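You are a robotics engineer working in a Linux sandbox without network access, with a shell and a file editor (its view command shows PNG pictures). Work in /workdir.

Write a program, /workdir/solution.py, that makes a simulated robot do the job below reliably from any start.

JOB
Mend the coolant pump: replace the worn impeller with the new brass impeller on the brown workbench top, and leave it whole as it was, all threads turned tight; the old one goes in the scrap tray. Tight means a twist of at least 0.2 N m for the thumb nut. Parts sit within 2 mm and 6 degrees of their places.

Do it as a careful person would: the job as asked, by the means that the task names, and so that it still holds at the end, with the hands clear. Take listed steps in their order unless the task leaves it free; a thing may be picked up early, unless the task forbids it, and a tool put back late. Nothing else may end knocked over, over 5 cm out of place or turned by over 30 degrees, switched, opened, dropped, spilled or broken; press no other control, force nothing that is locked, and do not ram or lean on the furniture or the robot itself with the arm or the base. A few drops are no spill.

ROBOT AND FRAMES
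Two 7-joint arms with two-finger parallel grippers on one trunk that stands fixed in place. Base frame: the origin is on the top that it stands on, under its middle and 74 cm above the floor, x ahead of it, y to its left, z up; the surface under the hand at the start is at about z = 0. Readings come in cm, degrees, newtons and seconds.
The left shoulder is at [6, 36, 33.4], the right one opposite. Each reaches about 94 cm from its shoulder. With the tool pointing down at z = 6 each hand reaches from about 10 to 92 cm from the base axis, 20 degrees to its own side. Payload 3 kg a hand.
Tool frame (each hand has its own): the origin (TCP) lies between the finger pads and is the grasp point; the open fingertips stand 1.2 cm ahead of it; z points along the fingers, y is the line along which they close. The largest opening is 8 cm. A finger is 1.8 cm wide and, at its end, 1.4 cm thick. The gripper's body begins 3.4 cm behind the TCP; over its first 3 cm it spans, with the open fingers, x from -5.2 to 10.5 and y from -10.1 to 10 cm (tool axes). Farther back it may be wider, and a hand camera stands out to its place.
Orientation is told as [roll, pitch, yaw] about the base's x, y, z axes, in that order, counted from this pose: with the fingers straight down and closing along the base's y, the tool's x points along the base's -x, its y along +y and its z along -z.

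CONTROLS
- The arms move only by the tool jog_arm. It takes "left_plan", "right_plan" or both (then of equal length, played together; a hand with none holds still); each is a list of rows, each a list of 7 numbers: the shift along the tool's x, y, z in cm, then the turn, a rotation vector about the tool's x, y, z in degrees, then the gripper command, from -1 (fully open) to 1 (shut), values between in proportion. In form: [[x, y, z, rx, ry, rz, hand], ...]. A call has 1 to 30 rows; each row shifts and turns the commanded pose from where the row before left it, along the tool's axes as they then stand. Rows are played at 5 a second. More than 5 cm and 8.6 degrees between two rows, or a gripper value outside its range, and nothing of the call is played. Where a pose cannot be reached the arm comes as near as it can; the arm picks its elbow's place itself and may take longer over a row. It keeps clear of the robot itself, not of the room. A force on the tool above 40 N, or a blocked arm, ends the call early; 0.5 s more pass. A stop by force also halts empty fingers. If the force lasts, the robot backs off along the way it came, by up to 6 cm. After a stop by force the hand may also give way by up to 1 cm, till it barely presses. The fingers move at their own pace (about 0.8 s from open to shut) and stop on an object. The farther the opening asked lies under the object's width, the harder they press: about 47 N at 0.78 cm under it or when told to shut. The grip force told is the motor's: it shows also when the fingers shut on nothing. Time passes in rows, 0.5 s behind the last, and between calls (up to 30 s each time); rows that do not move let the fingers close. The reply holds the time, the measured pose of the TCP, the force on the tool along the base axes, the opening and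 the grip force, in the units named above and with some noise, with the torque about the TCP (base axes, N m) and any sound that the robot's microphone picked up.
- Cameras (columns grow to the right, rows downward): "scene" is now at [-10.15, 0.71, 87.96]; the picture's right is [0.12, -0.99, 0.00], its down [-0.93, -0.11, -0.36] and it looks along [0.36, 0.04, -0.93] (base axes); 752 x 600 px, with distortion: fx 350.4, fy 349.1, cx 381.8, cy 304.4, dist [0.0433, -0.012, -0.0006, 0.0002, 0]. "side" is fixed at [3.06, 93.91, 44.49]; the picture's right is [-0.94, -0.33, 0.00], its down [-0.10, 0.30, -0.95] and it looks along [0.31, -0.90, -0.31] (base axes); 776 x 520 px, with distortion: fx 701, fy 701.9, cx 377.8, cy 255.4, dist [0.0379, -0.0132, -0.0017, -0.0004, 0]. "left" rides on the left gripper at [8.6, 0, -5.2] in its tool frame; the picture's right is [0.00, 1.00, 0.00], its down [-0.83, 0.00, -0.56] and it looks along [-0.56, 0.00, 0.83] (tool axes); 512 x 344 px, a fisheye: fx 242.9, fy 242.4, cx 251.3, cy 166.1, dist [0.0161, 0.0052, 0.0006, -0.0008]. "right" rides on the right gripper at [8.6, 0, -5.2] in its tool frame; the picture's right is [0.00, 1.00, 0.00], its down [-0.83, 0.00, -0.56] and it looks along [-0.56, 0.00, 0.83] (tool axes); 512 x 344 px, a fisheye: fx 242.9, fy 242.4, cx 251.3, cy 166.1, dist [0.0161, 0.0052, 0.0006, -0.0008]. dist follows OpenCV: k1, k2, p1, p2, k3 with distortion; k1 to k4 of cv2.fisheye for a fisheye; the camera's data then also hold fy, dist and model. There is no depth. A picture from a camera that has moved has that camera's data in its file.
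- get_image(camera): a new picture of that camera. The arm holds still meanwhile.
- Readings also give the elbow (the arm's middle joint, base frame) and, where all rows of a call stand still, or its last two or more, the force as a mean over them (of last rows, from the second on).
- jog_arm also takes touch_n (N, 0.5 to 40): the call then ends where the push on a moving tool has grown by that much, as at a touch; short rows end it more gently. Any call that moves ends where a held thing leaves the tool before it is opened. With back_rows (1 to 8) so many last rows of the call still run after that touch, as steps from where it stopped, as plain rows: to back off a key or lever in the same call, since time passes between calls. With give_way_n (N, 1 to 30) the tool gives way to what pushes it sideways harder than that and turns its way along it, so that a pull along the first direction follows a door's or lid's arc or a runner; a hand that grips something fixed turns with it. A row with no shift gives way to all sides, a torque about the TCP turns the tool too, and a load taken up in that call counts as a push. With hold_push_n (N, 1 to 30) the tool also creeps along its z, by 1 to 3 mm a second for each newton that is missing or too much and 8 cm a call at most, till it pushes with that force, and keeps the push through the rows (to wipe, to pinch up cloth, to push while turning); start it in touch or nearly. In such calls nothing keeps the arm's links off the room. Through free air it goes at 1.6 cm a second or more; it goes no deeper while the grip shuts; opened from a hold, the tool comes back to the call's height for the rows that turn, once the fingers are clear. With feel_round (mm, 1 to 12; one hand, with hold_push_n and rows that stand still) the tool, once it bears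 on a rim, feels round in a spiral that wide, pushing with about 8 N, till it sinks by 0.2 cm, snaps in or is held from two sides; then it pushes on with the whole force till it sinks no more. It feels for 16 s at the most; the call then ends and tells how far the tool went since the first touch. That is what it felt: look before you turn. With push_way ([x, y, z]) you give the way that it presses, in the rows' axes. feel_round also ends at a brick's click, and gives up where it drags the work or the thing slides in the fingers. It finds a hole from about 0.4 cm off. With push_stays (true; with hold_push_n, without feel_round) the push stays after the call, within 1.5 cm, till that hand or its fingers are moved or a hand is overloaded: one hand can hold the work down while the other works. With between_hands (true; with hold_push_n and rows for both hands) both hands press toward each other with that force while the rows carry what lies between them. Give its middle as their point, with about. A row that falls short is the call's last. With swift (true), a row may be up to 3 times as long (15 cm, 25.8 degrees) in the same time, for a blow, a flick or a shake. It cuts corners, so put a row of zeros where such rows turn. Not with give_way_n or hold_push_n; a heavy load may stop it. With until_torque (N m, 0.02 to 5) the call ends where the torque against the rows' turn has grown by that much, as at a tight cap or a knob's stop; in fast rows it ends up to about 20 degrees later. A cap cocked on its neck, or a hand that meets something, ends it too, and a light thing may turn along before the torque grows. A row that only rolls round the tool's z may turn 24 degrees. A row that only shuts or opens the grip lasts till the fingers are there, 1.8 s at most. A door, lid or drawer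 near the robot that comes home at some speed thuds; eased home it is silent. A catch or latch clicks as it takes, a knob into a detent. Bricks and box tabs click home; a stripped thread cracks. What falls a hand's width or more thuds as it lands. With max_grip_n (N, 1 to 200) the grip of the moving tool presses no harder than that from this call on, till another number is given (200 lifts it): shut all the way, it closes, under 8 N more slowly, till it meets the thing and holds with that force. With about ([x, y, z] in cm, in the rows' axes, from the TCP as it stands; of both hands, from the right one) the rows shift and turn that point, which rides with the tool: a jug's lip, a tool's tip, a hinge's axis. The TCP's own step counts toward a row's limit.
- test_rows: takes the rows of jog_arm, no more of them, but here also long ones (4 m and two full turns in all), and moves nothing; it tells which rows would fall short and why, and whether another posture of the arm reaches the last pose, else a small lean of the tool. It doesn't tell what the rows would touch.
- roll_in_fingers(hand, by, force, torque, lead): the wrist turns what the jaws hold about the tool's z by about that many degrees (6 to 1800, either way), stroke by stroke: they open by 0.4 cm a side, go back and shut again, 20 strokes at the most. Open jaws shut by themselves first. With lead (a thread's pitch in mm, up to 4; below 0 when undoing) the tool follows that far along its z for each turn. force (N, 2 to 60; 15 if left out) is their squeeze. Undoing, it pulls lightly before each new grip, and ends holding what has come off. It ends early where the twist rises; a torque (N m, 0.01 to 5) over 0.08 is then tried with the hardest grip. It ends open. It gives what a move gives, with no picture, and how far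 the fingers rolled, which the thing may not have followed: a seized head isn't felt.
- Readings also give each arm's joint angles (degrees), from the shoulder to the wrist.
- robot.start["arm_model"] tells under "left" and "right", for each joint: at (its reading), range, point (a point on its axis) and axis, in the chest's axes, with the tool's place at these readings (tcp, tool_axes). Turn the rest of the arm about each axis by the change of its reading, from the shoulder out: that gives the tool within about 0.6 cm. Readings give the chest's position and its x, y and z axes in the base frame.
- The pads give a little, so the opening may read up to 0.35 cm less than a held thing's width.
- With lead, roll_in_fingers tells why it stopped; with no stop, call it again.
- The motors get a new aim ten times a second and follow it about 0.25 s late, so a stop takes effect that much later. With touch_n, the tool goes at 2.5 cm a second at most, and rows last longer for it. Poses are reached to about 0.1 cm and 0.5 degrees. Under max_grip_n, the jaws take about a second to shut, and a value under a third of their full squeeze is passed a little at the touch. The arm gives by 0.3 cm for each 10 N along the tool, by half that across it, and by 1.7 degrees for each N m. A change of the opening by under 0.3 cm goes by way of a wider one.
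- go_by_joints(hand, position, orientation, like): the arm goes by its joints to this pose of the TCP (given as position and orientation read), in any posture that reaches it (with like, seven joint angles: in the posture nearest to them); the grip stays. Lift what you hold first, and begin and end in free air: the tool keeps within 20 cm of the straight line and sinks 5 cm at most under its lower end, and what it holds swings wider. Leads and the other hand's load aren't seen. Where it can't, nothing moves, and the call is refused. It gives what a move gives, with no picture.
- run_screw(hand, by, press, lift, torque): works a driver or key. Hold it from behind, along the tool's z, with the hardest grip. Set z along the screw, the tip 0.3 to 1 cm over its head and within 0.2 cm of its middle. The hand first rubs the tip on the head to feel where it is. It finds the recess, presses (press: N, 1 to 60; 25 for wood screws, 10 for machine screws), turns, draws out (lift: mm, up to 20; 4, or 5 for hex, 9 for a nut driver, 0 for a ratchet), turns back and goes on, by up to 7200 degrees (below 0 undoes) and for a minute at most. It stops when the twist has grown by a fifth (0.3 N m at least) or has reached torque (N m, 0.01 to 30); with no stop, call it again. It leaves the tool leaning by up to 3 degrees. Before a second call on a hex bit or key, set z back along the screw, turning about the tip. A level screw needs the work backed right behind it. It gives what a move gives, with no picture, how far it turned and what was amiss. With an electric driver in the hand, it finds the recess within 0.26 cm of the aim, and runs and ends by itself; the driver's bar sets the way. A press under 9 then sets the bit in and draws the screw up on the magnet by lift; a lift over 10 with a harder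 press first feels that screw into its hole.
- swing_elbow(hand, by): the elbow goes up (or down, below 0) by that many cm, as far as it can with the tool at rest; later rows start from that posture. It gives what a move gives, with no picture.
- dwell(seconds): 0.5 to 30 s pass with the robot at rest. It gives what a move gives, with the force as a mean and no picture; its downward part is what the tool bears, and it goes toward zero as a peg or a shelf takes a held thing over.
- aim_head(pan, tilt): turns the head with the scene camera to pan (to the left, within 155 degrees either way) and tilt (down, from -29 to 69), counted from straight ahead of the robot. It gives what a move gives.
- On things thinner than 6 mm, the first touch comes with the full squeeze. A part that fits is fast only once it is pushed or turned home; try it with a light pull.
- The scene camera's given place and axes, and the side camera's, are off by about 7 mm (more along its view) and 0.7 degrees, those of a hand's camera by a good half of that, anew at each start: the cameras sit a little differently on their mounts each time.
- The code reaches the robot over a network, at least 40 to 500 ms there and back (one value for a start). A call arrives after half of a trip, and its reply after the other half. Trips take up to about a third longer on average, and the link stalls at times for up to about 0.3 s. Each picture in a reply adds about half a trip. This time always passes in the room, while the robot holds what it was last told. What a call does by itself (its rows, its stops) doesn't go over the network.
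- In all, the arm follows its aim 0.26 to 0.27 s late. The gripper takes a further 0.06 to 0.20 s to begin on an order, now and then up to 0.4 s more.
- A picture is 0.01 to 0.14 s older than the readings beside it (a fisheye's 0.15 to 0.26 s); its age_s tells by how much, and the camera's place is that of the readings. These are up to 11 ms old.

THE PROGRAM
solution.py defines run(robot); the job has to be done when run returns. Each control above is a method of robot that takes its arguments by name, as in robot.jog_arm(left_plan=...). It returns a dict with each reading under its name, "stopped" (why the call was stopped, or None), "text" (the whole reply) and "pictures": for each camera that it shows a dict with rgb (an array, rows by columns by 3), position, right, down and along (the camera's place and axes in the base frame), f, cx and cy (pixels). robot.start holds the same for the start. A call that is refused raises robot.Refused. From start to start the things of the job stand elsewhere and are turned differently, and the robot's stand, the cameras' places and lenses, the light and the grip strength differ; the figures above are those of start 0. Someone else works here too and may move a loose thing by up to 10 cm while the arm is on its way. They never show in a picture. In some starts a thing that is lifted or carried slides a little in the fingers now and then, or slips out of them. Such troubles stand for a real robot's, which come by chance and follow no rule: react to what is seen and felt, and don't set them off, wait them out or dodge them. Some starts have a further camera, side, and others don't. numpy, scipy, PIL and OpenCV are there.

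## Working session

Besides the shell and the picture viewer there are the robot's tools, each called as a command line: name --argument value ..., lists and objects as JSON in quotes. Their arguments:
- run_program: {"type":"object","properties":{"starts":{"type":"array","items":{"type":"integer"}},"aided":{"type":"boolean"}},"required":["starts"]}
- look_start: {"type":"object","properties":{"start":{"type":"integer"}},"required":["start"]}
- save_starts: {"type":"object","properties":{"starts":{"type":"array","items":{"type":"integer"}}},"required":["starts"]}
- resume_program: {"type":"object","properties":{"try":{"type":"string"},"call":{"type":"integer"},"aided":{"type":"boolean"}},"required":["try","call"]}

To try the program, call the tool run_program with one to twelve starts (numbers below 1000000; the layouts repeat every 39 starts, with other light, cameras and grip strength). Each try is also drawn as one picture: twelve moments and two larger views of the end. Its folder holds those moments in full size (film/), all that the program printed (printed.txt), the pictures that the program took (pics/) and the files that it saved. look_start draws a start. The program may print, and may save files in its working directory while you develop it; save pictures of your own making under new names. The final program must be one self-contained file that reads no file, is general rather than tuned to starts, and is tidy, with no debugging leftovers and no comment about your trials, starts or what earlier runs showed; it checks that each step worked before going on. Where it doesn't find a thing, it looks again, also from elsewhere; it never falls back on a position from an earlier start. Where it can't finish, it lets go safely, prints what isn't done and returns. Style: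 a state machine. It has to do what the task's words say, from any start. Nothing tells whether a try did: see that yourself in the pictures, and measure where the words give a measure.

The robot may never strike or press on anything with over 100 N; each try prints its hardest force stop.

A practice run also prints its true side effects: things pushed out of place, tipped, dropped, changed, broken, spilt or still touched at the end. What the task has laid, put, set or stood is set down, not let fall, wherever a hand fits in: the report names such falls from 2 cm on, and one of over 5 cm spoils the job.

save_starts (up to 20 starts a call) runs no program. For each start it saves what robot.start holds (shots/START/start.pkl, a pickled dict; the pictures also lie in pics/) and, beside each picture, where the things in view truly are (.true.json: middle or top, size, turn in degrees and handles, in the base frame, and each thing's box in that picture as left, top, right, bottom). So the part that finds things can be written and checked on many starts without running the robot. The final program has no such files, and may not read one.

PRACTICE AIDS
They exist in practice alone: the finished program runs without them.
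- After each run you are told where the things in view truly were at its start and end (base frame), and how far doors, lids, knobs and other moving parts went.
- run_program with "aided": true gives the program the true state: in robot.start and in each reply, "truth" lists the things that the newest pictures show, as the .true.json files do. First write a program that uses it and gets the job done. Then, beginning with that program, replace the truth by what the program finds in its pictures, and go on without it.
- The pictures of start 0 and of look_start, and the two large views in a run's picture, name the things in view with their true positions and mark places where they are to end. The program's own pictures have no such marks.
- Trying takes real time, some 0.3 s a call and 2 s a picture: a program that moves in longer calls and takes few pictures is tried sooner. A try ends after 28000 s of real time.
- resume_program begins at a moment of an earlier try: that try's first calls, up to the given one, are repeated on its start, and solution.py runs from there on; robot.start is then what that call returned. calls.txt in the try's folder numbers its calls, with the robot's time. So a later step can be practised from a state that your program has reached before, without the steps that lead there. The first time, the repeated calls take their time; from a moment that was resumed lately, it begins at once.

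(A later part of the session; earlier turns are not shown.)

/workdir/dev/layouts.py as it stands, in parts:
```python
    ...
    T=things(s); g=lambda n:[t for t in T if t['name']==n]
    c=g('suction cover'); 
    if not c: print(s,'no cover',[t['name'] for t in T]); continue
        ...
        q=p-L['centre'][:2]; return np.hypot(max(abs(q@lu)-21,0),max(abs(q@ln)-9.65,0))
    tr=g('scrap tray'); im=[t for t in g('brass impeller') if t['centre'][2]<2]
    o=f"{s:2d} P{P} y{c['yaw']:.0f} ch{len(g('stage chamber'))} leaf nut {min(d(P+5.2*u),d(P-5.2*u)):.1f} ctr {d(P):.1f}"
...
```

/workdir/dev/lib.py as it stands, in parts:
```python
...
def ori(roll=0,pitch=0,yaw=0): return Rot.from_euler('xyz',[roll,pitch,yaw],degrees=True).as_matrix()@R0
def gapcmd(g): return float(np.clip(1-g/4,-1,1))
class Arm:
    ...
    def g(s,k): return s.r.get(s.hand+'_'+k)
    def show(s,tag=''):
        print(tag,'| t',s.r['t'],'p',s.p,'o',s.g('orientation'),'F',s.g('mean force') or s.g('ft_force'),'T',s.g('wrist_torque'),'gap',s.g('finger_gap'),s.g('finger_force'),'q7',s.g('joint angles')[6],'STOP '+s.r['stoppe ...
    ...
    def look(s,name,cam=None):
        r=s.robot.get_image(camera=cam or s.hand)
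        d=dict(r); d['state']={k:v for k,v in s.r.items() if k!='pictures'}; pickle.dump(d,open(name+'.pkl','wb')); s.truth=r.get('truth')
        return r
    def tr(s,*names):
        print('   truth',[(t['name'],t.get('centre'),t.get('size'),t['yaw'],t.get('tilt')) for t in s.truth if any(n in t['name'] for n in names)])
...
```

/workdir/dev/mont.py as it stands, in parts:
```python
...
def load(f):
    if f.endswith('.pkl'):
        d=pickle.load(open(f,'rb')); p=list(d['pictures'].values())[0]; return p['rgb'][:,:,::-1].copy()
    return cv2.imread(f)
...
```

View /workdir/my/a.png

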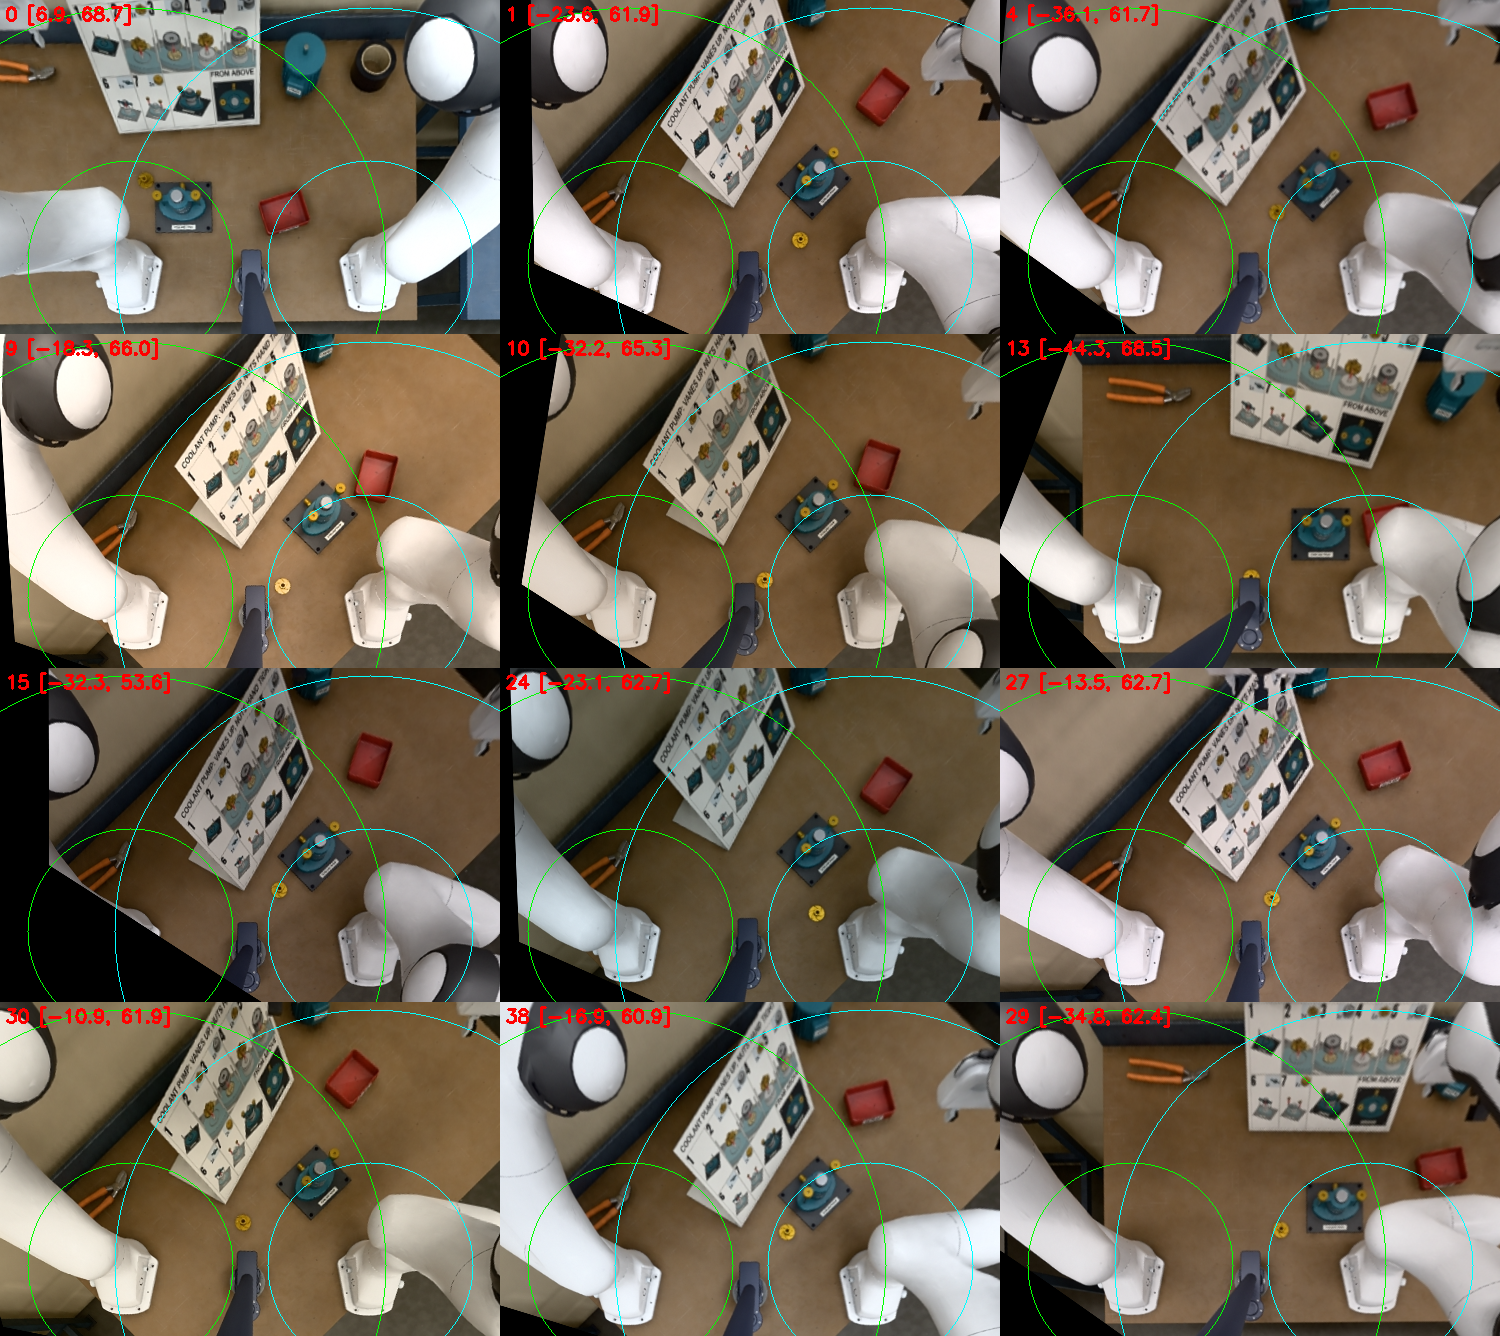

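```bash
cd /workdir; cat > dev/t2.py <<'E'
import pickle,numpy as np,sys
sys.path.insert(0,'dev'); from kin import *; from lib import ori
for s in range(39):
    st=pickle.load(open(f'shots/{s}/start.pkl','rb')); o=f'{s:2d}'
    for h,b in (('left',36),('right',-36)):
        p=np.array(st[h+'_position']); d=p[:2]-[6,b]
        o+=f" {h} {p} r{np.hypot(*d):.0f} az{np.degrees(np.arctan2(d[1],d[0])):.0f} o{st[h+'_orientation']} q1 {st[h+'_joint angles'][0]:.0f} q3 {st[h+'_joint angles'][2]:.0f}"
    print(o, np.round(st['pictures']['scene']['position'],0))
k=Kin(st,'right'); print(k.rng.tolist()); print(st['arm_model']['right']['point'])
for t in (0,10,20,30):
  ok=[]
  for sgn,rs in ((1,np.arange(15,34,1)),(-1,np.arange(74,95,1))):
    R=ori(0,t,0) if sgn>0 else ori(0,t,180)
    ok.append([r for r in rs if k.ik(np.array([6+r,-36,2.7]),R,np.array([0,20,0,130,0,50,0. if sgn>0 else -180]))[1]<0.1])
  print(t,ok[0][:1],ok[1][-1:])
E
python dev/t2.py
```

```text
 0 left [46.78 48.22 28.28] r43 az17 o[0.0, 0.0, 0.0] q1 -19 q3 2 right [55.04  6.06 29.17] r65 az41 o[0.0, 0.0, 0.0] q1 38 q3 4 [-10.   1.  88.]
 1 left [62.11 -3.88 31.69] r69 az-35 o[0.0, 0.0, 0.0] q1 37 q3 -2 right [ 31.89 -40.84  34.05] r26 az-11 o[0.0, 0.0, 0.0] q1 2 q3 -10 [-10.  -3.  89.]
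 2 left [52.62 -2.81 28.23] r61 az-40 o[0.0, 0.0, 0.0] q1 36 q3 4 right [ 36.64 -51.07  30.33] r34 az-26 o[0.0, 0.0, 0.0] q1 -29 q3 2 [-10.  -1.  88.]
 3 left [48.19 -5.67 35.59] r59 az-45 o[0.0, 0.0, 0.0] q1 -9 q3 57 right [ 39.76 -51.74  34.62] r37 az-25 o[0.0, 0.0, 0.0] q1 -24 q3 -1 [-10.  -4.  89.]
 4 left [55.15 -9.64 31.06] r67 az-43 o[0.0, 0.0, 0.0] q1 40 q3 3 right [ 41.73 -43.78  34.68] r37 az-12 o[0.0, 0.0, 0.0] q1 -13 q3 0 [-10.  -4.  89.]
 5 left [50.97 -9.68 32.8 ] r64 az-45 o[0.0, 0.0, 0.0] q1 18 q3 32 right [ 40.85 -52.61  38.54] r39 az-25 o[0.0, 0.0, 0.0] q1 -25 q3 -1 [-10.  -4.  90.]
 6 left [54.45 -7.7  37.52] r65 az-42 o[0.0, 0.0, 0.0] q1 33 q3 10 right [ 43.86 -51.34  36.89] r41 az-22 o[0.0, 0.0, 0.0] q1 -22 q3 0 [-10.  -2.  88.]
 7 left [52.14 -4.07 37.47] r61 az-41 o[0.0, 0.0, 0.0] q1 37 q3 4 right [ 30.47 -41.88  38.26] r25 az-14 o[0.0, 0.0, 0.0] q1 -5 q3 -7 [-10.  -4.  89.]
 8 left [51.01 -7.54 36.39] r63 az-44 o[0.0, 0.0, 0.0] q1 38 q3 7 right [ 31.54 -43.66  36.9 ] r27 az-17 o[0.0, 0.0, 0.0] q1 -10 q3 -5 [-10.  -3.  89.]
 9 left [60.35 -2.79 29.43] r67 az-36 o[0.0, 0.0, 0.0] q1 36 q3 -1 right [ 40.75 -51.96  35.35] r38 az-25 o[0.0, 0.0, 0.0] q1 -24 q3 -1 [-10.  -2.  88.]
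10 left [55.42 -7.86 29.94] r66 az-42 o[0.0, 0.0, 0.0] q1 37 q3 6 right [ 31.26 -45.75  36.32] r27 az-21 o[0.0, 0.0, 0.0] q1 -14 q3 -6 [-11.  -3.  88.]
11 left [48.43 -3.01 33.59] r58 az-43 o[0.0, 0.0, 0.0] q1 38 q3 5 right [ 39.17 -42.76  34.39] r34 az-12 o[0.0, 0.0, 0.0] q1 -11 q3 -0 [-10.  -2.  89.]
12 left [59.93 -5.1  30.79] r68 az-37 o[0.0, 0.0, 0.0] q1 33 q3 5 right [ 38.07 -44.29  29.34] r33 az-14 o[0.0, 0.0, 0.0] q1 -19 q3 4 [-10.  -2.  89.]
13 left [59.76 -0.32 31.06] r65 az-34 o[0.0, 0.0, 0.0] q1 30 q3 5 right [ 37.78 -44.25  31.58] r33 az-15 o[0.0, 0.0, 0.0] q1 -16 q3 2 [-12.  -4.  88.]
14 left [54.07 -7.9  34.28] r65 az-42 o[0.0, 0.0, 0.0] q1 35 q3 9 right [ 33.85 -41.87  32.8 ] r28 az-12 o[0.0, 0.0, 0.0] q1 3 q3 -13 [-10.  -2.  88.]
15 left [54.19 -9.83 32.27] r67 az-44 o[0.0, 0.0, 0.0] q1 41 q3 3 right [ 32.59 -46.76  38.31] r29 az-22 o[0.0, 0.0, 0.0] q1 -20 q3 -2 [-9. -4. 90.]
16 left [48.42 -3.1  31.92] r58 az-43 o[0.0, 0.0, 0.0] q1 38 q3 5 right [ 40.16 -56.12  34.18] r40 az-30 o[0.0, 0.1, 0.0] q1 -31 q3 1 [-10.  -2.  89.]
17 left [54.01 -9.02 36.83] r66 az-43 o[0.0, 0.0, 0.0] q1 41 q3 3 right [ 40.11 -55.92  38.54] r40 az-30 o[0.0, 0.0, 0.0] q1 -30 q3 -0 [-9. -2. 89.]
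18 left [47.86 -7.9  37.46] r61 az-46 o[0.0, 0.0, 0.0] q1 44 q3 2 right [ 35.92 -50.61  28.22] r33 az-26 o[0.0, 0.0, 0.0] q1 -30 q3 4 [-10.  -4.  89.]
19 left [51.45 -5.02 38.31] r61 az-42 o[0.0, 0.0, 0.0] q1 30 q3 12 right [ 46.34 -48.64  32.03] r42 az-17 o[0.0, 0.0, 0.0] q1 -18 q3 1 [-11.  -4.  88.]
20 left [53.14 -7.36 35.25] r64 az-43 o[0.0, 0.0, 0.0] q1 33 q3 11 right [ 44.09 -46.57  35.47] r40 az-16 o[0.0, 0.0, 0.0] q1 -15 q3 -0 [-10.  -3.  88.]
21 left [55.82 -4.44 31.09] r64 az-39 o[0.0, 0.0, 0.0] q1 36 q3 4 right [ 37.3  -52.79  37.73] r36 az-28 o[0.0, 0.0, 0.0] q1 -26 q3 -2 [-10.  -3.  89.]
22 left [52.32 -4.26 35.5 ] r61 az-41 o[0.0, 0.0, 0.0] q1 37 q3 5 right [ 39.67 -52.57  37.98] r38 az-26 o[0.0, 0.0, 0.0] q1 -24 q3 -2 [-10.  -2.  89.]
23 left [48.51 -0.82 34.28] r56 az-41 o[0.0, 0.0, 0.0] q1 36 q3 5 right [ 39.49 -54.35  27.63] r38 az-29 o[0.0, 0.0, 0.0] q1 -30 q3 2 [-10.  -3.  89.]
24 left [60.15 -0.75 36.91] r65 az-34 o[0.0, 0.0, 0.0] q1 35 q3 -1 right [ 40.46 -52.57  30.73] r38 az-26 o[0.0, 0.0, 0.0] q1 -26 q3 1 [-10.  -3.  89.]
25 left [ 57.49 -10.5   33.64] r69 az-42 o[0.0, 0.0, 0.0] q1 40 q3 2 right [ 33.79 -46.25  31.93] r30 az-20 o[0.0, 0.0, 0.0] q1 -2 q3 -17 [-10.  -2.  88.]
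26 left [48.52 -0.97 37.8 ] r56 az-41 o[0.0, 0.0, 0.0] q1 36 q3 5 right [ 42.47 -47.84  35.48] r38 az-18 o[0.0, 0.0, 0.0] q1 -18 q3 0 [-10.  -3.  89.]
27 left [48.43 -2.65 32.09] r57 az-42 o[0.0, 0.0, 0.0] q1 38 q3 5 right [ 37.67 -56.94  35.71] r38 az-33 o[0.0, 0.1, 0.0] q1 -33 q3 -0 [-9. -2. 89.]
28 left [61.59 -6.47 29.22] r70 az-37 o[0.0, 0.0, 0.0] q1 34 q3 4 right [ 44.41 -49.31  38.54] r41 az-19 o[0.0, 0.0, 0.0] q1 -18 q3 -1 [-11.  -3.  88.]
29 left [55.48 -7.46 34.96] r66 az-41 o[0.0, 0.0, 0.0] q1 38 q3 4 right [ 33.82 -40.89  31.52] r28 az-10 o[0.0, 0.0, 0.0] q1 4 q3 -14 [-10.  -4.  89.]
30 left [53.01 -5.15 30.77] r62 az-41 o[0.0, 0.0, 0.0] q1 28 q3 14 right [ 40.89 -43.96  36.74] r36 az-13 o[0.0, 0.0, 0.0] q1 -11 q3 -2 [-9. -1. 89.]
31 left [53.   -5.35 30.37] r63 az-41 o[0.0, 0.0, 0.0] q1 2 q3 44 right [ 37.33 -48.27  31.55] r34 az-21 o[0.0, 0.0, 0.0] q1 -23 q3 1 [-11.  -4.  88.]
32 left [48.46 -2.39 31.77] r57 az-42 o[0.0, 0.0, 0.0] q1 38 q3 4 right [ 36.74 -39.58  34.58] r31 az-7 o[0.0, 0.0, 0.0] q1 -6 q3 -1 [-10.  -3.  89.]
33 left [55.27 -8.89 29.9 ] r67 az-42 o[0.0, 0.0, 0.0] q1 38 q3 5 right [ 36.52 -44.57  35.04] r32 az-16 o[0.0, 0.0, 0.0] q1 -15 q3 -0 [-9. -3. 89.]
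34 left [55.84 -6.48 31.6 ] r65 az-40 o[0.0, 0.0, 0.0] q1 37 q3 4 right [ 37.64 -44.2   29.76] r33 az-15 o[0.0, 0.0, 0.0] q1 -19 q3 5 [-10.  -3.  89.]
35 left [61.82 -1.92 30.63] r67 az-34 o[0.0, 0.0, 0.0] q1 35 q3 -1 right [ 31.45 -45.11  37.02] r27 az-20 o[0.0, 0.0, 0.0] q1 -13 q3 -5 [-10.  -3.  89.]
36 left [ 55.04 -10.19  31.93] r67 az-43 o[0.0, 0.0, 0.0] q1 41 q3 3 right [ 29.92 -42.54  38.03] r25 az-15 o[0.0, 0.0, 0.0] q1 -6 q3 -7 [-10.  -3.  89.]
37 left [55.66 -5.86 35.18] r65 az-40 o[0.0, 0.0, 0.0] q1 37 q3 3 right [ 40.86 -43.62  34.35] r36 az-12 o[0.0, 0.0, 0.0] q1 -12 q3 -0 [-11.  -5.  89.]
38 left [62.42 -6.47 29.8 ] r71 az-37 o[0.0, 0.0, 0.0] q1 33 q3 5 right [ 29.23 -42.28  35.2 ] r24 az-15 o[0.0, 0.0, 0.0] q1 6 q3 -17 [-9. -2. 89.]
[[-164.0, 164.0], [-99.0, 99.0], [-164.0, 164.0], [6.0, 174.0], [-164.0, 164.0], [-33.0, 179.0], [-209.0, 119.0]]
[[6.0, -36.0, 0.0], [6.0, -36.0, 0.0], [-22.39, -39.08, 13.55], [-18.76, -41.11, 20.68], [20.45, -42.47, 22.51], [20.45, -42.47, 22.51], [29.24, -42.28, 11.81]]
0 [np.int64(15)] [np.int64(80)]
10 [np.int64(15)] [np.int64(83)]
20 [np.int64(16)] [np.int64(85)]
30 [np.int64(15)] [np.int64(87)]
```

```bash
cd /workdir; cat > solution.py <<'E'
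import sys; sys.path.insert(0,'/workdir/dev')
from lib import *
def polar(a,p,yaw,pitch=0,step=4):
    b=np.array([6,36 if a.hand=='left' else -36.]); p=np.array(p,float)
    def pol(q): d=q[:2]-b; return np.array([np.hypot(*d),np.degrees(np.arctan2(d[1],d[0])),q[2]])
    A=np.r_[pol(a.cp),a.yaw,a.pitch]; B=np.r_[pol(p),yaw,pitch]
    n=int(max(1,np.ceil(np.linalg.norm([B[0]-A[0],np.radians(B[1]-A[1])*max(A[0],B[0]),B[2]-A[2]])/step),np.ceil(np.hypot(*(B-A)[3:])/8)))
    rows=[];P,R=a.cp,a.cR
    for i in range(1,n+1):
        c=A+(B-A)*i/n; Q=np.r_[b+c[0]*np.array([np.cos(np.radians(c[1])),np.sin(np.radians(c[1]))]),c[2]]; S=ori(0,c[4],c[3])
        rows.append([float(v) for v in [*(R.T@(Q-P)),*Rot.from_matrix(R.T@S).as_rotvec(degrees=True),a.grip]]); P,R=Q,S
    return rows
def go(a,p,yaw,pitch=0,**kw):
    rows=polar(a,p,yaw,pitch)
    for i in range(0,len(rows),30):
        a.r=a.robot.jog_arm(**{a.hand+'_plan':rows[i:i+30]},**kw)
    a.cp=np.array(p,float); a.cR=ori(0,pitch,yaw); a.yaw=yaw; a.pitch=pitch
    a.show(f'go {np.round(p,2)} {yaw:.0f}'); print('      elbow',a.g('elbow'),a.g('joint angles'))
def run(robot):
    T=robot.start['truth']; g=lambda n:[t for t in T if t['name']==n]
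    c=g('suction cover')[0]; P=np.r_[c['centre'][:2],0]; py=c['yaw']; u=np.array([np.cos(np.radians(py)),np.sin(np.radians(py)),0])
    I=np.r_[[t for t in g('brass impeller') if t['centre'][2]<2][0]['centre'][:2],0]
    a=Arm(robot,'left'); b=Arm(robot,'right')
    for h in (a,b):
        h.yaw=0;h.pitch=0; go(h,np.r_[h.cp[:2],42],0)
    go(b,[6+38*np.cos(-1.1),-36+38*np.sin(-1.1),42],-60)
    a.look('s0','scene')
    r=robot.aim_head(pan=-15,tilt=62); a.look('s1','scene')
    go(a,P+[0,0,42],py); 
    for k,(dy,z,off) in enumerate(((0,24,0),(90,18,4),(0,18,4),(-90,18,4),(-170,18,4))):
        y=py+dy; x=ori(0,0,y)[:,0]; go(a,P+[0,0,z]-off*x,y); a.look(f'p{k}')
    az=np.degrees(np.arctan2(I[1]-36,I[0]-6))
    go(a,P+[0,0,22],py); 
    # reach tests near the post
    keep=a.cp.copy(),a.cR.copy(),a.yaw
    for pitch in (0,-20,25):
        out=[]
        for tw in range(-180,106,30):
            a.cp,a.cR,a.yaw,a.pitch=keep[0].copy(),keep[1].copy(),keep[2],0
            R=ori(0,pitch,az+tw); H=I+[0,0,2.2]-14*R[:,2]
            rows=polar(a,H,az+tw,pitch,step=8)
            rows=[list(map(float,[*(a.cR.T@(H-a.cp)),*Rot.from_matrix(a.cR.T@R).as_rotvec(degrees=True),0]))] if len(rows)>26 else rows
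            rows+= [[0,0,7,0,0,0,0],[0,0,4,0,0,0,0],[0,0,3,0,0,0,0]]
            t=robot.test_rows(left_plan=rows)
            print('TEST',pitch,tw,round(az+tw),len(rows),{k:v for k,v in t.items() if k not in('truth','text')} if tw==-180 and pitch==0 else '',t['text'][:420].replace('\n',' | '))
    a.cp,a.cR,a.yaw,a.pitch=keep[0].copy(),keep[1].copy(),keep[2],0
    if np.hypot(*I[:2])>20:
        go(a,I+[0,0,22],az); go(a,I+[0,0,9]-5.5*ori(0,0,az)[:,0],az); a.look('i0'); go(a,I+[0,0,22],az)
    N=P-5.2*u
    go(a,N+[0,0,16],py)
    for k in range(3):
        t=a.r['t']; q=N+[0.3*k,0,14-k]; a.r=robot.go_by_joints(hand='left',position=list(map(float,q)),orientation=[0,0,py],like=a.g('joint angles')); a.show(f'joints {q} dt {a.r["t"]-t:.1f}')
        a.cp=q.copy()
    a.grip=gapcmd(3.6); go(a,N+[0,0,11],py); go(a,N+[0,0,9.65],py)
    J=lambda rows,**k:setattr(a,'r',robot.jog_arm(left_plan=rows,**k))
    J([[0,0,0,0,0,0,1]],max_grip_n=60); a.show('shut')
    for k in range(14): J([[0,0,0,0,0,-(2 if k<6 else 5),1]]); a.show('undo')
    for k in range(45):
        J([[0,0,0,0,0,5 if k<4 else 3,1]]); a.show('tight')
        if 'crack' in a.r['text'] or 'sound' in a.r['text']: print(a.r['text'][-300:])
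    J([[0,0,0,0,0,0,gapcmd(3.6)]]); a.look('n'); a.tr('nut')
    J([[0,0,-4,0,0,0,gapcmd(3.6)]]*3)
E
```

```text
(no output)
```

run_program --starts '[13,9,14,38]' --aided true

```text
start 13: the program ran to its end; ended at 90 s after 117 calls; force stops 0; side effects: none; picture: runs/015_start13/film.png
truly, at the start (base frame, cm): brass impeller middle [9.9, 0.1, 0.9], turned 84.0 degrees; stage chamber middle [22.5, -20.0, 3.5], turned -90.0 degrees; stage chamber middle [22.5, -20.0, 5.6], turned -90.0 degrees; suction cover middle [22.5, -20.0, 7.9], turned -90.0 degrees; thumb nut middle [22.5, -14.8, 8.7], turned -90.0 degrees; thumb nut middle [22.5, -25.2, 8.7], turned -90.0 degrees; scrap top [24.6, -38.9, 0.4], turned -79.0 degrees; pump leaflet middle [55.6, -16.4, 13.3], turned -104.0 degrees; scrap tray middle [24.6, -38.9, 1.5], turned -79.0 degrees; electric motor middle [59.5, -54.8, 5.6], turned -110.0 degrees; water pump pliers middle [62.9, 29.9, 0.8], turned -98.0 degrees
truly, at the end (base frame, cm): brass impeller middle [9.9, 0.1, 0.9], turned 84.0 degrees; stage chamber middle [22.5, -20.0, 3.4], turned -90.0 degrees; stage chamber middle [22.5, -20.0, 5.6], turned -90.0 degrees; suction cover middle [22.5, -20.0, 7.9], turned -90.0 degrees; thumb nut middle [22.5, -14.8, 8.7], turned -129.0 degrees; thumb nut middle [22.5, -25.2, 8.7], turned -90.0 degrees; scrap top [24.6, -38.9, 0.4], turned -79.0 degrees; scrap tray middle [24.6, -38.9, 1.5], turned -79.0 degrees; pump leaflet middle [55.6, -16.4, 13.3], turned -104.0 degrees
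-14.81   9.68] o [0.0, 0.1, -126.5] F [-0.2, 0.0, 0.5] T [-0.02, 0.01, 0.24] gap 2.6 46.5 q7 -30.2 
tight | t 71.8 p [ 22.52 -14.8    9.68] o [0.0, 0.1, -129.4] F [-0.4, 0.8, 1.3] T [-0.08, -0.04, 0.2] gap 2.59 46.9 q7 -32.8 
tight | t 72.6 p [ 22.53 -14.79   9.68] o [0.0, 0.1, -132.7] F [-0.2, 0.1, 0.0] T [0.02, -0.05, 0.21] gap 2.59 46.7 q7 -35.7 
tight | t 73.5 p [ 22.53 -14.79   9.69] o [0.0, 0.1, -135.6] F [0.0, 2.3, 0.5] T [0.03, 0.01, 0.1] gap 2.59 47.0 q7 -38.3 
tight | t 74.3 p [ 22.51 -14.81   9.68] o [0.0, 0.1, -138.7] F [-0.6, 2.5, 4.4] T [-0.03, 0.03, 0.1] gap 2.58 46.6 q7 -41.0 
tight | t 75.2 p [ 22.51 -14.81   9.68] o [0.0, 0.1, -141.5] F [-1.9, 0.5, 2.4] T [0.04, 0.02, 0.3] gap 2.59 47.2 q7 -43.5 
tight | t 76.1 p [ 22.52 -14.8    9.67] o [0.0, 0.0, -144.3] F [0.0, 0.4, 0.0] T [-0.01, 0.0, 0.37] gap 2.59 46.9 q7 -46.0 
tight | t 76.9 p [ 22.52 -14.8    9.67] o [0.0, 0.0, -147.4] F [-0.1, 0.3, -0.3] T [0.01, -0.01, 0.43] gap 2.58 46.9 q7 -48.8 
tight | t 77.8 p [ 22.53 -14.8    9.67] o [0.0, 0.0, -150.4] F [-0.4, 1.1, -0.3] T [-0.13, -0.04, 0.34] gap 2.58 46.6 q7 -51.5 
tight | t 78.7 p [ 22.54 -14.79   9.68] o [0.0, 0.0, -153.3] F [0.3, 2.3, 2.5] T [-0.02, 0.01, 0.22] gap 2.59 46.9 q7 -54.1 
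tight | t 79.5 p [ 22.49 -14.82   9.68] o [0.0, 0.1, -156.4] F [-0.3, -0.7, 0.5] T [-0.06, -0.03, 0.34] gap 2.56 46.5 q7 -56.7 
tight | t 80.4 p [ 22.49 -14.82   9.68] o [0.1, 0.1, -159.8] F [1.0, -1.2, 0.7] T [0.05, 0.0, 0.19] gap 2.6 47.4 q7 -59.8 
tight | t 81.3 p [ 22.5  -14.81   9.68] o [0.0, 0.1, -162.6] F [-0.5, -0.1, 0.9] T [-0.06, 0.0, 0.18] gap 2.63 47.4 q7 -61.6 
tight | t 82.1 p [ 22.48 -14.82   9.68] o [0.1, 0.1, -165.5] F [-0.7, -1.3, 0.2] T [-0.08, -0.04, 0.26] gap 2.63 47.8 q7 -64.2 
tight | t 83.0 p [ 22.5  -14.81   9.69] o [0.1, 0.1, -168.3] F [-1.6, 0.4, -0.1] T [0.05, 0.02, 0.35] gap 2.59 47.4 q7 -66.8 
tight | t 83.9 p [ 22.53 -14.81   9.69] o [0.0, 0.1, -171.7] F [1.4, 0.9, 0.3] T [0.14, -0.05, 0.15] gap 2.57 46.9 q7 -69.8 
tight | t 84.7 p [ 22.52 -14.81   9.68] o [0.0, 0.1, -174.9] F [0.1, -0.1, 3.0] T [0.13, -0.02, 0.11] gap 2.59 47.0 q7 -72.6 
tight | t 85.6 p [ 22.5  -14.81   9.68] o [0.0, 0.1, -177.6] F [-0.1, 2.1, 2.4] T [-0.23, -0.04, 0.15] gap 2.58 46.8 q7 -75.1 
tight | t 86.5 p [ 22.49 -14.81   9.68] o [0.0, 0.1, 179.4] F [-1.2, -1.8, -0.6] T [-0.09, -0.01, 0.18] gap 2.59 47.2 q7 -77.8 
   truth [('thumb nut', [22.5, -14.8, 8.7], [2.7, 2.7, 1.6], -129.0, 0), ('thumb nut', [22.5, -25.2, 8.7], [2.7, 2.7, 1.6], -90.0, 0)]

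start 9: the program ran to its end; ended at 110 s after 117 calls; force stops 0; side effects: none; picture: runs/015_start9/film.png
truly, at the start (base frame, cm): brass impeller middle [9.4, -8.1, 0.9], turned 28.0 degrees; stage chamber middle [30.0, -19.5, 3.5], turned -45.0 degrees; stage chamber middle [30.0, -19.5, 5.6], turned -45.0 degrees; suction cover middle [30.0, -19.5, 7.9], turned -45.0 degrees; thumb nut middle [26.4, -15.8, 8.7], turned -45.0 degrees; thumb nut middle [33.7, -23.1, 8.7], turned -45.0 degrees; scrap top [41.1, -35.6, 0.4], turned -14.0 degrees; pump leaflet middle [43.4, 0.2, 13.3], turned -35.0 degrees; electric motor middle [80.8, -17.9, 5.6], turned -65.0 degrees; scrap tray middle [41.1, -35.6, 1.5], turned -14.0 degrees
truly, at the end (base frame, cm): brass impeller middle [9.4, -8.1, 0.9], turned 28.0 degrees; stage chamber middle [30.0, -19.5, 3.4], turned -45.0 degrees; stage chamber middle [30.0, -19.5, 5.6], turned -45.0 degrees; suction cover middle [30.0, -19.5, 7.9], turned -45.0 degrees; thumb nut middle [26.4, -15.8, 8.7], turned -82.0 degrees; thumb nut middle [33.7, -23.1, 8.7], turned -45.0 degrees; scrap top [41.1, -35.6, 0.4], turned -14.0 degrees; pump leaflet middle [43.4, 0.2, 13.3], turned -35.0 degrees; scrap tray middle [41.1, -35.6, 1.5], turned -14.0 degrees
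 26.39 -15.82   9.65] o [0.1, 0.1, -81.2] F [-0.1, -0.3, 0.0] T [-0.02, -0.02, 0.37] gap 2.6 37.3 q7 1.9 
tight | t 90.0 p [ 26.39 -15.82   9.65] o [0.0, 0.1, -84.6] F [-0.4, 1.1, 1.5] T [0.01, 0.11, 0.18] gap 2.6 37.2 q7 -1.1 
tight | t 91.0 p [ 26.38 -15.82   9.65] o [0.0, 0.1, -87.8] F [-1.0, 1.1, 1.4] T [0.05, -0.15, 0.2] gap 2.6 37.4 q7 -4.0 
tight | t 92.0 p [ 26.38 -15.81   9.65] o [0.0, 0.1, -90.7] F [-0.2, -0.5, 0.8] T [-0.04, 0.11, 0.22] gap 2.57 36.8 q7 -6.6 
tight | t 93.0 p [ 26.38 -15.84   9.65] o [0.0, 0.1, -93.6] F [-0.5, 0.3, 3.4] T [0.01, -0.01, 0.25] gap 2.59 36.9 q7 -9.1 
tight | t 94.0 p [ 26.37 -15.84   9.66] o [0.0, 0.1, -96.3] F [-0.2, 0.1, 3.5] T [0.02, -0.01, 0.17] gap 2.58 36.6 q7 -11.6 
tight | t 95.0 p [ 26.37 -15.82   9.65] o [0.0, 0.1, -99.4] F [0.4, 1.7, 1.1] T [-0.04, 0.1, 0.27] gap 2.58 36.9 q7 -14.4 
tight | t 96.0 p [ 26.37 -15.81   9.65] o [0.0, 0.0, -102.3] F [-0.5, -1.1, -1.0] T [-0.07, -0.08, 0.35] gap 2.59 36.5 q7 -17.0 
tight | t 97.0 p [ 26.37 -15.8    9.65] o [0.0, 0.1, -105.3] F [0.6, 0.3, 0.2] T [-0.02, -0.02, 0.28] gap 2.58 36.9 q7 -19.6 
tight | t 98.0 p [ 26.35 -15.83   9.65] o [0.0, 0.1, -108.6] F [-0.6, 1.7, 0.0] T [0.05, -0.09, 0.29] gap 2.59 36.3 q7 -22.4 
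tight | t 99.0 p [ 26.34 -15.86   9.66] o [0.0, 0.1, -111.7] F [0.7, 0.6, -0.1] T [0.03, 0.07, 0.17] gap 2.62 36.8 q7 -25.2 
tight | t 100.0 p [ 26.34 -15.85   9.66] o [0.0, 0.1, -114.5] F [-0.5, 1.1, 0.3] T [-0.02, -0.07, 0.21] gap 2.63 36.6 q7 -27.7 
tight | t 101.0 p [ 26.33 -15.86   9.66] o [0.1, 0.1, -117.5] F [-0.9, -0.5, 0.6] T [0.01, 0.06, 0.32] gap 2.63 37.3 q7 -30.3 
tight | t 102.0 p [ 26.33 -15.85   9.66] o [0.1, 0.0, -120.5] F [-0.7, 1.4, 0.2] T [-0.03, 0.01, 0.28] gap 2.62 36.9 q7 -33.0 
tight | t 103.0 p [ 26.33 -15.84   9.66] o [0.0, 0.0, -123.5] F [-0.9, 1.8, 1.1] T [-0.06, -0.07, 0.23] gap 2.6 36.7 q7 -35.8 
tight | t 104.0 p [ 26.3  -15.87   9.64] o [0.0, 0.0, -126.7] F [-1.2, 1.7, 0.2] T [-0.05, -0.01, 0.13] gap 2.59 36.4 q7 -38.6 
tight | t 105.0 p [ 26.31 -15.85   9.64] o [0.0, 0.0, -129.6] F [1.2, -2.1, 0.8] T [0.02, 0.05, 0.2] gap 2.59 36.9 q7 -41.2 
tight | t 106.0 p [ 26.32 -15.83   9.64] o [0.0, 0.0, -132.5] F [-0.2, 0.3, 1.3] T [0.11, 0.05, 0.25] gap 2.6 37.4 q7 -43.8 
tight | t 107.0 p [ 26.3  -15.84   9.65] o [0.0, 0.0, -135.5] F [-0.6, 1.2, 0.8] T [0.02, 0.04, 0.22] gap 2.59 36.9 q7 -46.4 
   truth [('thumb nut', [26.4, -15.8, 8.7], [2.7, 2.7, 1.6], -82.0, 0), ('thumb nut', [33.7, -23.1, 8.7], [2.7, 2.7, 1.6], -45.0, 0)]

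start 14: the program ran to its end; ended at 119 s after 121 calls; force stops 0; side effects: none; picture: runs/015_start14/film.png
truly, at the start (base frame, cm): brass impeller middle [27.2, 5.2, 0.9], turned 146.0 degrees; stage chamber middle [27.5, -15.0, 3.5], turned -90.0 degrees; stage chamber middle [27.5, -15.0, 5.6], turned -90.0 degrees; suction cover middle [27.5, -15.0, 7.9], turned -90.0 degrees; thumb nut middle [27.5, -9.8, 8.7], turned -90.0 degrees; thumb nut middle [27.5, -20.2, 8.7], turned -90.0 degrees; scrap top [29.8, -38.6, 0.4], turned -88.0 degrees; pump leaflet middle [55.5, -3.1, 13.3], turned -103.0 degrees; scrap tray middle [29.8, -38.6, 1.5], turned -88.0 degrees; electric motor middle [64.5, -49.8, 5.6], turned -110.0 degrees
truly, at the end (base frame, cm): brass impeller middle [27.2, 5.2, 0.9], turned 146.0 degrees; stage chamber middle [27.5, -15.0, 3.4], turned -90.0 degrees; stage chamber middle [27.5, -15.0, 5.6], turned -90.0 degrees; suction cover middle [27.5, -15.0, 7.9], turned -90.0 degrees; thumb nut middle [27.5, -9.8, 8.7], turned -128.0 degrees; thumb nut middle [27.5, -20.2, 8.7], turned -90.0 degrees; scrap top [29.8, -38.6, 0.4], turned -88.0 degrees; pump leaflet middle [55.5, -3.1, 13.3], turned -103.0 degrees; scrap tray middle [29.8, -38.6, 1.5], turned -88.0 degrees
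7 q7 -40.0 
tight | t 97.2 p [27.51 -9.76  9.67] o [0.0, -0.1, -126.4] F [1.1, -2.1, 0.0] T [0.0, 0.01, 0.33] gap 2.61 40.4 q7 -42.6 
tight | t 98.4 p [27.5  -9.77  9.67] o [0.0, 0.0, -129.8] F [0.2, 2.9, 0.2] T [0.08, -0.07, 0.21] gap 2.58 40.1 q7 -45.6 
tight | t 99.4 p [27.5  -9.78  9.67] o [0.0, 0.0, -132.6] F [0.5, -0.4, -0.1] T [0.08, 0.05, 0.25] gap 2.58 40.0 q7 -48.1 
tight | t 100.3 p [27.46 -9.82  9.67] o [0.0, 0.1, -135.8] F [3.1, 1.2, 0.3] T [0.03, 0.05, 0.14] gap 2.58 40.2 q7 -50.8 
tight | t 101.3 p [27.45 -9.83  9.68] o [0.0, 0.1, -138.7] F [-0.7, 0.9, 0.2] T [-0.12, -0.1, 0.23] gap 2.58 39.9 q7 -53.3 
tight | t 102.3 p [27.42 -9.86  9.68] o [-0.1, 0.1, -141.3] F [-0.5, 3.1, 0.7] T [-0.01, -0.01, 0.3] gap 2.58 39.6 q7 -55.7 
tight | t 103.3 p [27.42 -9.86  9.68] o [-0.1, 0.1, -144.6] F [-1.7, 1.9, 0.7] T [0.11, 0.03, 0.32] gap 2.58 39.9 q7 -58.6 
tight | t 104.3 p [27.41 -9.85  9.68] o [-0.1, 0.1, -147.2] F [-2.2, 3.3, 2.6] T [-0.05, 0.02, 0.3] gap 2.58 39.9 q7 -60.9 
tight | t 105.3 p [27.43 -9.83  9.68] o [0.0, 0.1, -150.5] F [0.2, -0.5, 0.8] T [0.01, -0.01, 0.38] gap 2.59 39.7 q7 -63.7 
tight | t 106.3 p [27.43 -9.83  9.68] o [0.0, 0.1, -153.2] F [0.6, -1.0, -0.5] T [0.18, 0.02, 0.25] gap 2.58 40.0 q7 -66.2 
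tight | t 107.2 p [27.41 -9.84  9.68] o [0.0, 0.1, -156.5] F [-0.1, -1.5, 0.2] T [-0.1, -0.01, 0.21] gap 2.58 40.0 q7 -69.0 
tight | t 108.2 p [27.45 -9.81  9.68] o [0.0, 0.1, -159.6] F [-2.7, 0.6, 0.7] T [-0.16, -0.05, 0.18] gap 2.61 39.5 q7 -71.9 
tight | t 109.2 p [27.49 -9.8   9.68] o [0.0, 0.1, -162.6] F [0.4, 2.3, 2.4] T [-0.05, -0.01, 0.22] gap 2.61 40.0 q7 -74.6 
tight | t 110.2 p [27.45 -9.81  9.68] o [0.0, 0.1, -165.5] F [-0.5, -2.1, -0.1] T [-0.01, -0.04, 0.28] gap 2.61 40.5 q7 -77.1 
tight | t 111.2 p [27.48 -9.8   9.68] o [0.0, 0.1, -168.3] F [-0.1, 0.1, 0.6] T [0.19, 0.06, 0.33] gap 2.61 40.0 q7 -79.6 
tight | t 112.2 p [27.54 -9.8   9.66] o [0.0, 0.2, -171.3] F [-0.8, -0.6, 1.4] T [-0.05, -0.01, 0.21] gap 2.56 39.9 q7 -82.2 
tight | t 113.2 p [27.45 -9.84  9.68] o [0.0, 0.2, -174.4] F [-1.6, 5.0, 3.6] T [-0.03, -0.06, 0.22] gap 2.56 39.7 q7 -84.8 
tight | t 114.2 p [27.45 -9.83  9.68] o [0.0, 0.2, -177.7] F [-2.0, 2.0, 1.4] T [0.07, 0.0, 0.15] gap 2.56 39.7 q7 -87.8 
tight | t 115.2 p [27.49 -9.82  9.67] o [0.0, 0.1, 179.3] F [-3.1, 0.3, 0.7] T [0.18, -0.02, 0.22] gap 2.56 40.5 q7 -90.5 
   truth [('thumb nut', [27.5, -9.8, 8.7], [2.7, 2.7, 1.6], -128.0, 0), ('thumb nut', [27.5, -20.2, 8.7], [2.7, 2.7, 1.6], -90.0, 0)]

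start 38: the program ran to its end; ended at 93 s after 121 calls; force stops 0; side effects: none; picture: runs/015_start38/film.png
truly, at the start (base frame, cm): brass impeller middle [18.4, -10.9, 0.9], turned -101.0 degrees; stage chamber middle [30.0, -19.5, 3.5], turned -45.0 degrees; stage chamber middle [30.0, -19.5, 5.6], turned -45.0 degrees; suction cover middle [30.0, -19.5, 7.9], turned -45.0 degrees; thumb nut middle [26.4, -15.8, 8.7], turned -45.0 degrees; thumb nut middle [33.7, -23.1, 8.7], turned -45.0 degrees; scrap top [56.4, -35.2, 0.4], turned -76.0 degrees; pump leaflet middle [42.6, 0.0, 13.3], turned -31.0 degrees; electric motor middle [80.8, -17.9, 5.6], turned -65.0 degrees; scrap tray middle [56.4, -35.2, 1.5], turned -76.0 degrees
truly, at the end (base frame, cm): brass impeller middle [18.4, -10.9, 0.9], turned -101.0 degrees; stage chamber middle [30.0, -19.5, 3.4], turned -45.0 degrees; stage chamber middle [30.0, -19.5, 5.6], turned -45.0 degrees; suction cover middle [30.0, -19.5, 7.9], turned -45.0 degrees; thumb nut middle [26.4, -15.8, 8.7], turned -84.0 degrees; thumb nut middle [33.7, -23.1, 8.7], turned -45.0 degrees; scrap top [56.4, -35.2, 0.4], turned -76.0 degrees; pump leaflet middle [42.6, 0.0, 13.3], turned -31.0 degrees; scrap tray middle [56.4, -35.2, 1.5], turned -76.0 degrees
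 26.38 -15.76   9.58] o [-0.1, -0.1, -81.2] F [2.6, 0.9, -4.2] T [0.04, 0.02, 0.31] gap 2.6 45.7 q7 4.7 
tight | t 75.7 p [ 26.38 -15.73   9.59] o [0.0, -0.1, -84.3] F [2.5, -0.1, -3.2] T [0.03, -0.11, 0.23] gap 2.57 46.3 q7 1.9 
tight | t 76.5 p [ 26.38 -15.73   9.6 ] o [0.0, 0.0, -87.7] F [0.4, 0.8, -2.8] T [0.02, 0.02, 0.07] gap 2.57 45.9 q7 -1.1 
tight | t 77.2 p [ 26.36 -15.79   9.61] o [0.1, 0.1, -90.9] F [0.6, 1.7, -3.6] T [0.02, -0.09, 0.15] gap 2.56 45.4 q7 -3.9 
tight | t 78.0 p [ 26.36 -15.83   9.62] o [0.2, 0.0, -93.6] F [-0.3, -0.5, -0.5] T [-0.01, 0.01, 0.23] gap 2.58 46.3 q7 -6.1 
tight | t 78.8 p [ 26.36 -15.78   9.63] o [0.1, 0.0, -96.4] F [3.0, -0.5, -0.4] T [-0.01, -0.01, 0.18] gap 2.58 45.9 q7 -8.7 
tight | t 79.6 p [ 26.36 -15.81   9.63] o [0.1, 0.0, -99.5] F [1.1, 0.6, -0.1] T [0.09, 0.12, 0.22] gap 2.56 45.8 q7 -11.5 
tight | t 80.5 p [ 26.36 -15.8    9.63] o [0.0, 0.1, -102.3] F [0.0, -0.6, -0.4] T [0.01, 0.0, 0.42] gap 2.56 46.4 q7 -14.1 
tight | t 81.3 p [ 26.36 -15.78   9.63] o [0.0, 0.1, -105.2] F [-0.7, 0.9, 1.4] T [-0.04, 0.06, 0.37] gap 2.56 46.5 q7 -16.8 
tight | t 82.1 p [ 26.35 -15.83   9.64] o [0.0, 0.1, -108.5] F [0.1, -0.6, -1.4] T [-0.01, -0.13, 0.34] gap 2.56 45.7 q7 -19.6 
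tight | t 82.9 p [ 26.35 -15.81   9.65] o [0.0, 0.1, -111.7] F [1.8, -0.3, 0.5] T [0.03, 0.05, 0.23] gap 2.58 46.4 q7 -22.4 
tight | t 83.7 p [ 26.35 -15.8    9.65] o [0.1, 0.1, -114.7] F [0.4, 1.3, 0.8] T [-0.04, 0.04, 0.24] gap 2.6 46.1 q7 -25.1 
tight | t 84.5 p [ 26.36 -15.79   9.66] o [0.0, 0.1, -117.4] F [-0.5, 0.5, 0.3] T [-0.03, -0.03, 0.21] gap 2.64 46.4 q7 -27.6 
tight | t 85.3 p [ 26.33 -15.83   9.66] o [0.1, 0.1, -120.6] F [0.6, 3.1, -0.3] T [0.02, -0.13, 0.2] gap 2.64 45.9 q7 -30.3 
tight | t 86.1 p [ 26.31 -15.84   9.66] o [0.1, 0.1, -123.4] F [-0.3, 0.9, -0.8] T [0.05, 0.09, 0.29] gap 2.58 45.7 q7 -32.8 
tight | t 86.9 p [ 26.32 -15.83   9.67] o [0.0, 0.1, -126.5] F [-0.7, 1.8, -0.9] T [-0.08, -0.03, 0.19] gap 2.58 45.9 q7 -35.7 
tight | t 87.7 p [ 26.32 -15.82   9.68] o [0.0, 0.1, -129.7] F [-0.7, 1.4, 0.0] T [-0.03, -0.01, 0.14] gap 2.56 45.8 q7 -38.5 
tight | t 88.5 p [ 26.3  -15.84   9.69] o [0.0, 0.0, -132.6] F [-1.6, 1.7, 1.2] T [-0.07, -0.02, 0.1] gap 2.55 46.1 q7 -41.2 
tight | t 90.1 p [ 26.31 -15.82   9.69] o [0.0, 0.0, -135.8] F [-0.4, 1.3, 1.9] T [-0.04, 0.08, 0.13] gap 2.56 46.0 q7 -44.0 
   truth [('thumb nut', [26.4, -15.8, 8.7], [2.7, 2.7, 1.6], -84.0, 0), ('thumb nut', [33.7, -23.1, 8.7], [2.7, 2.7, 1.6], -45.0, 0)]
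```

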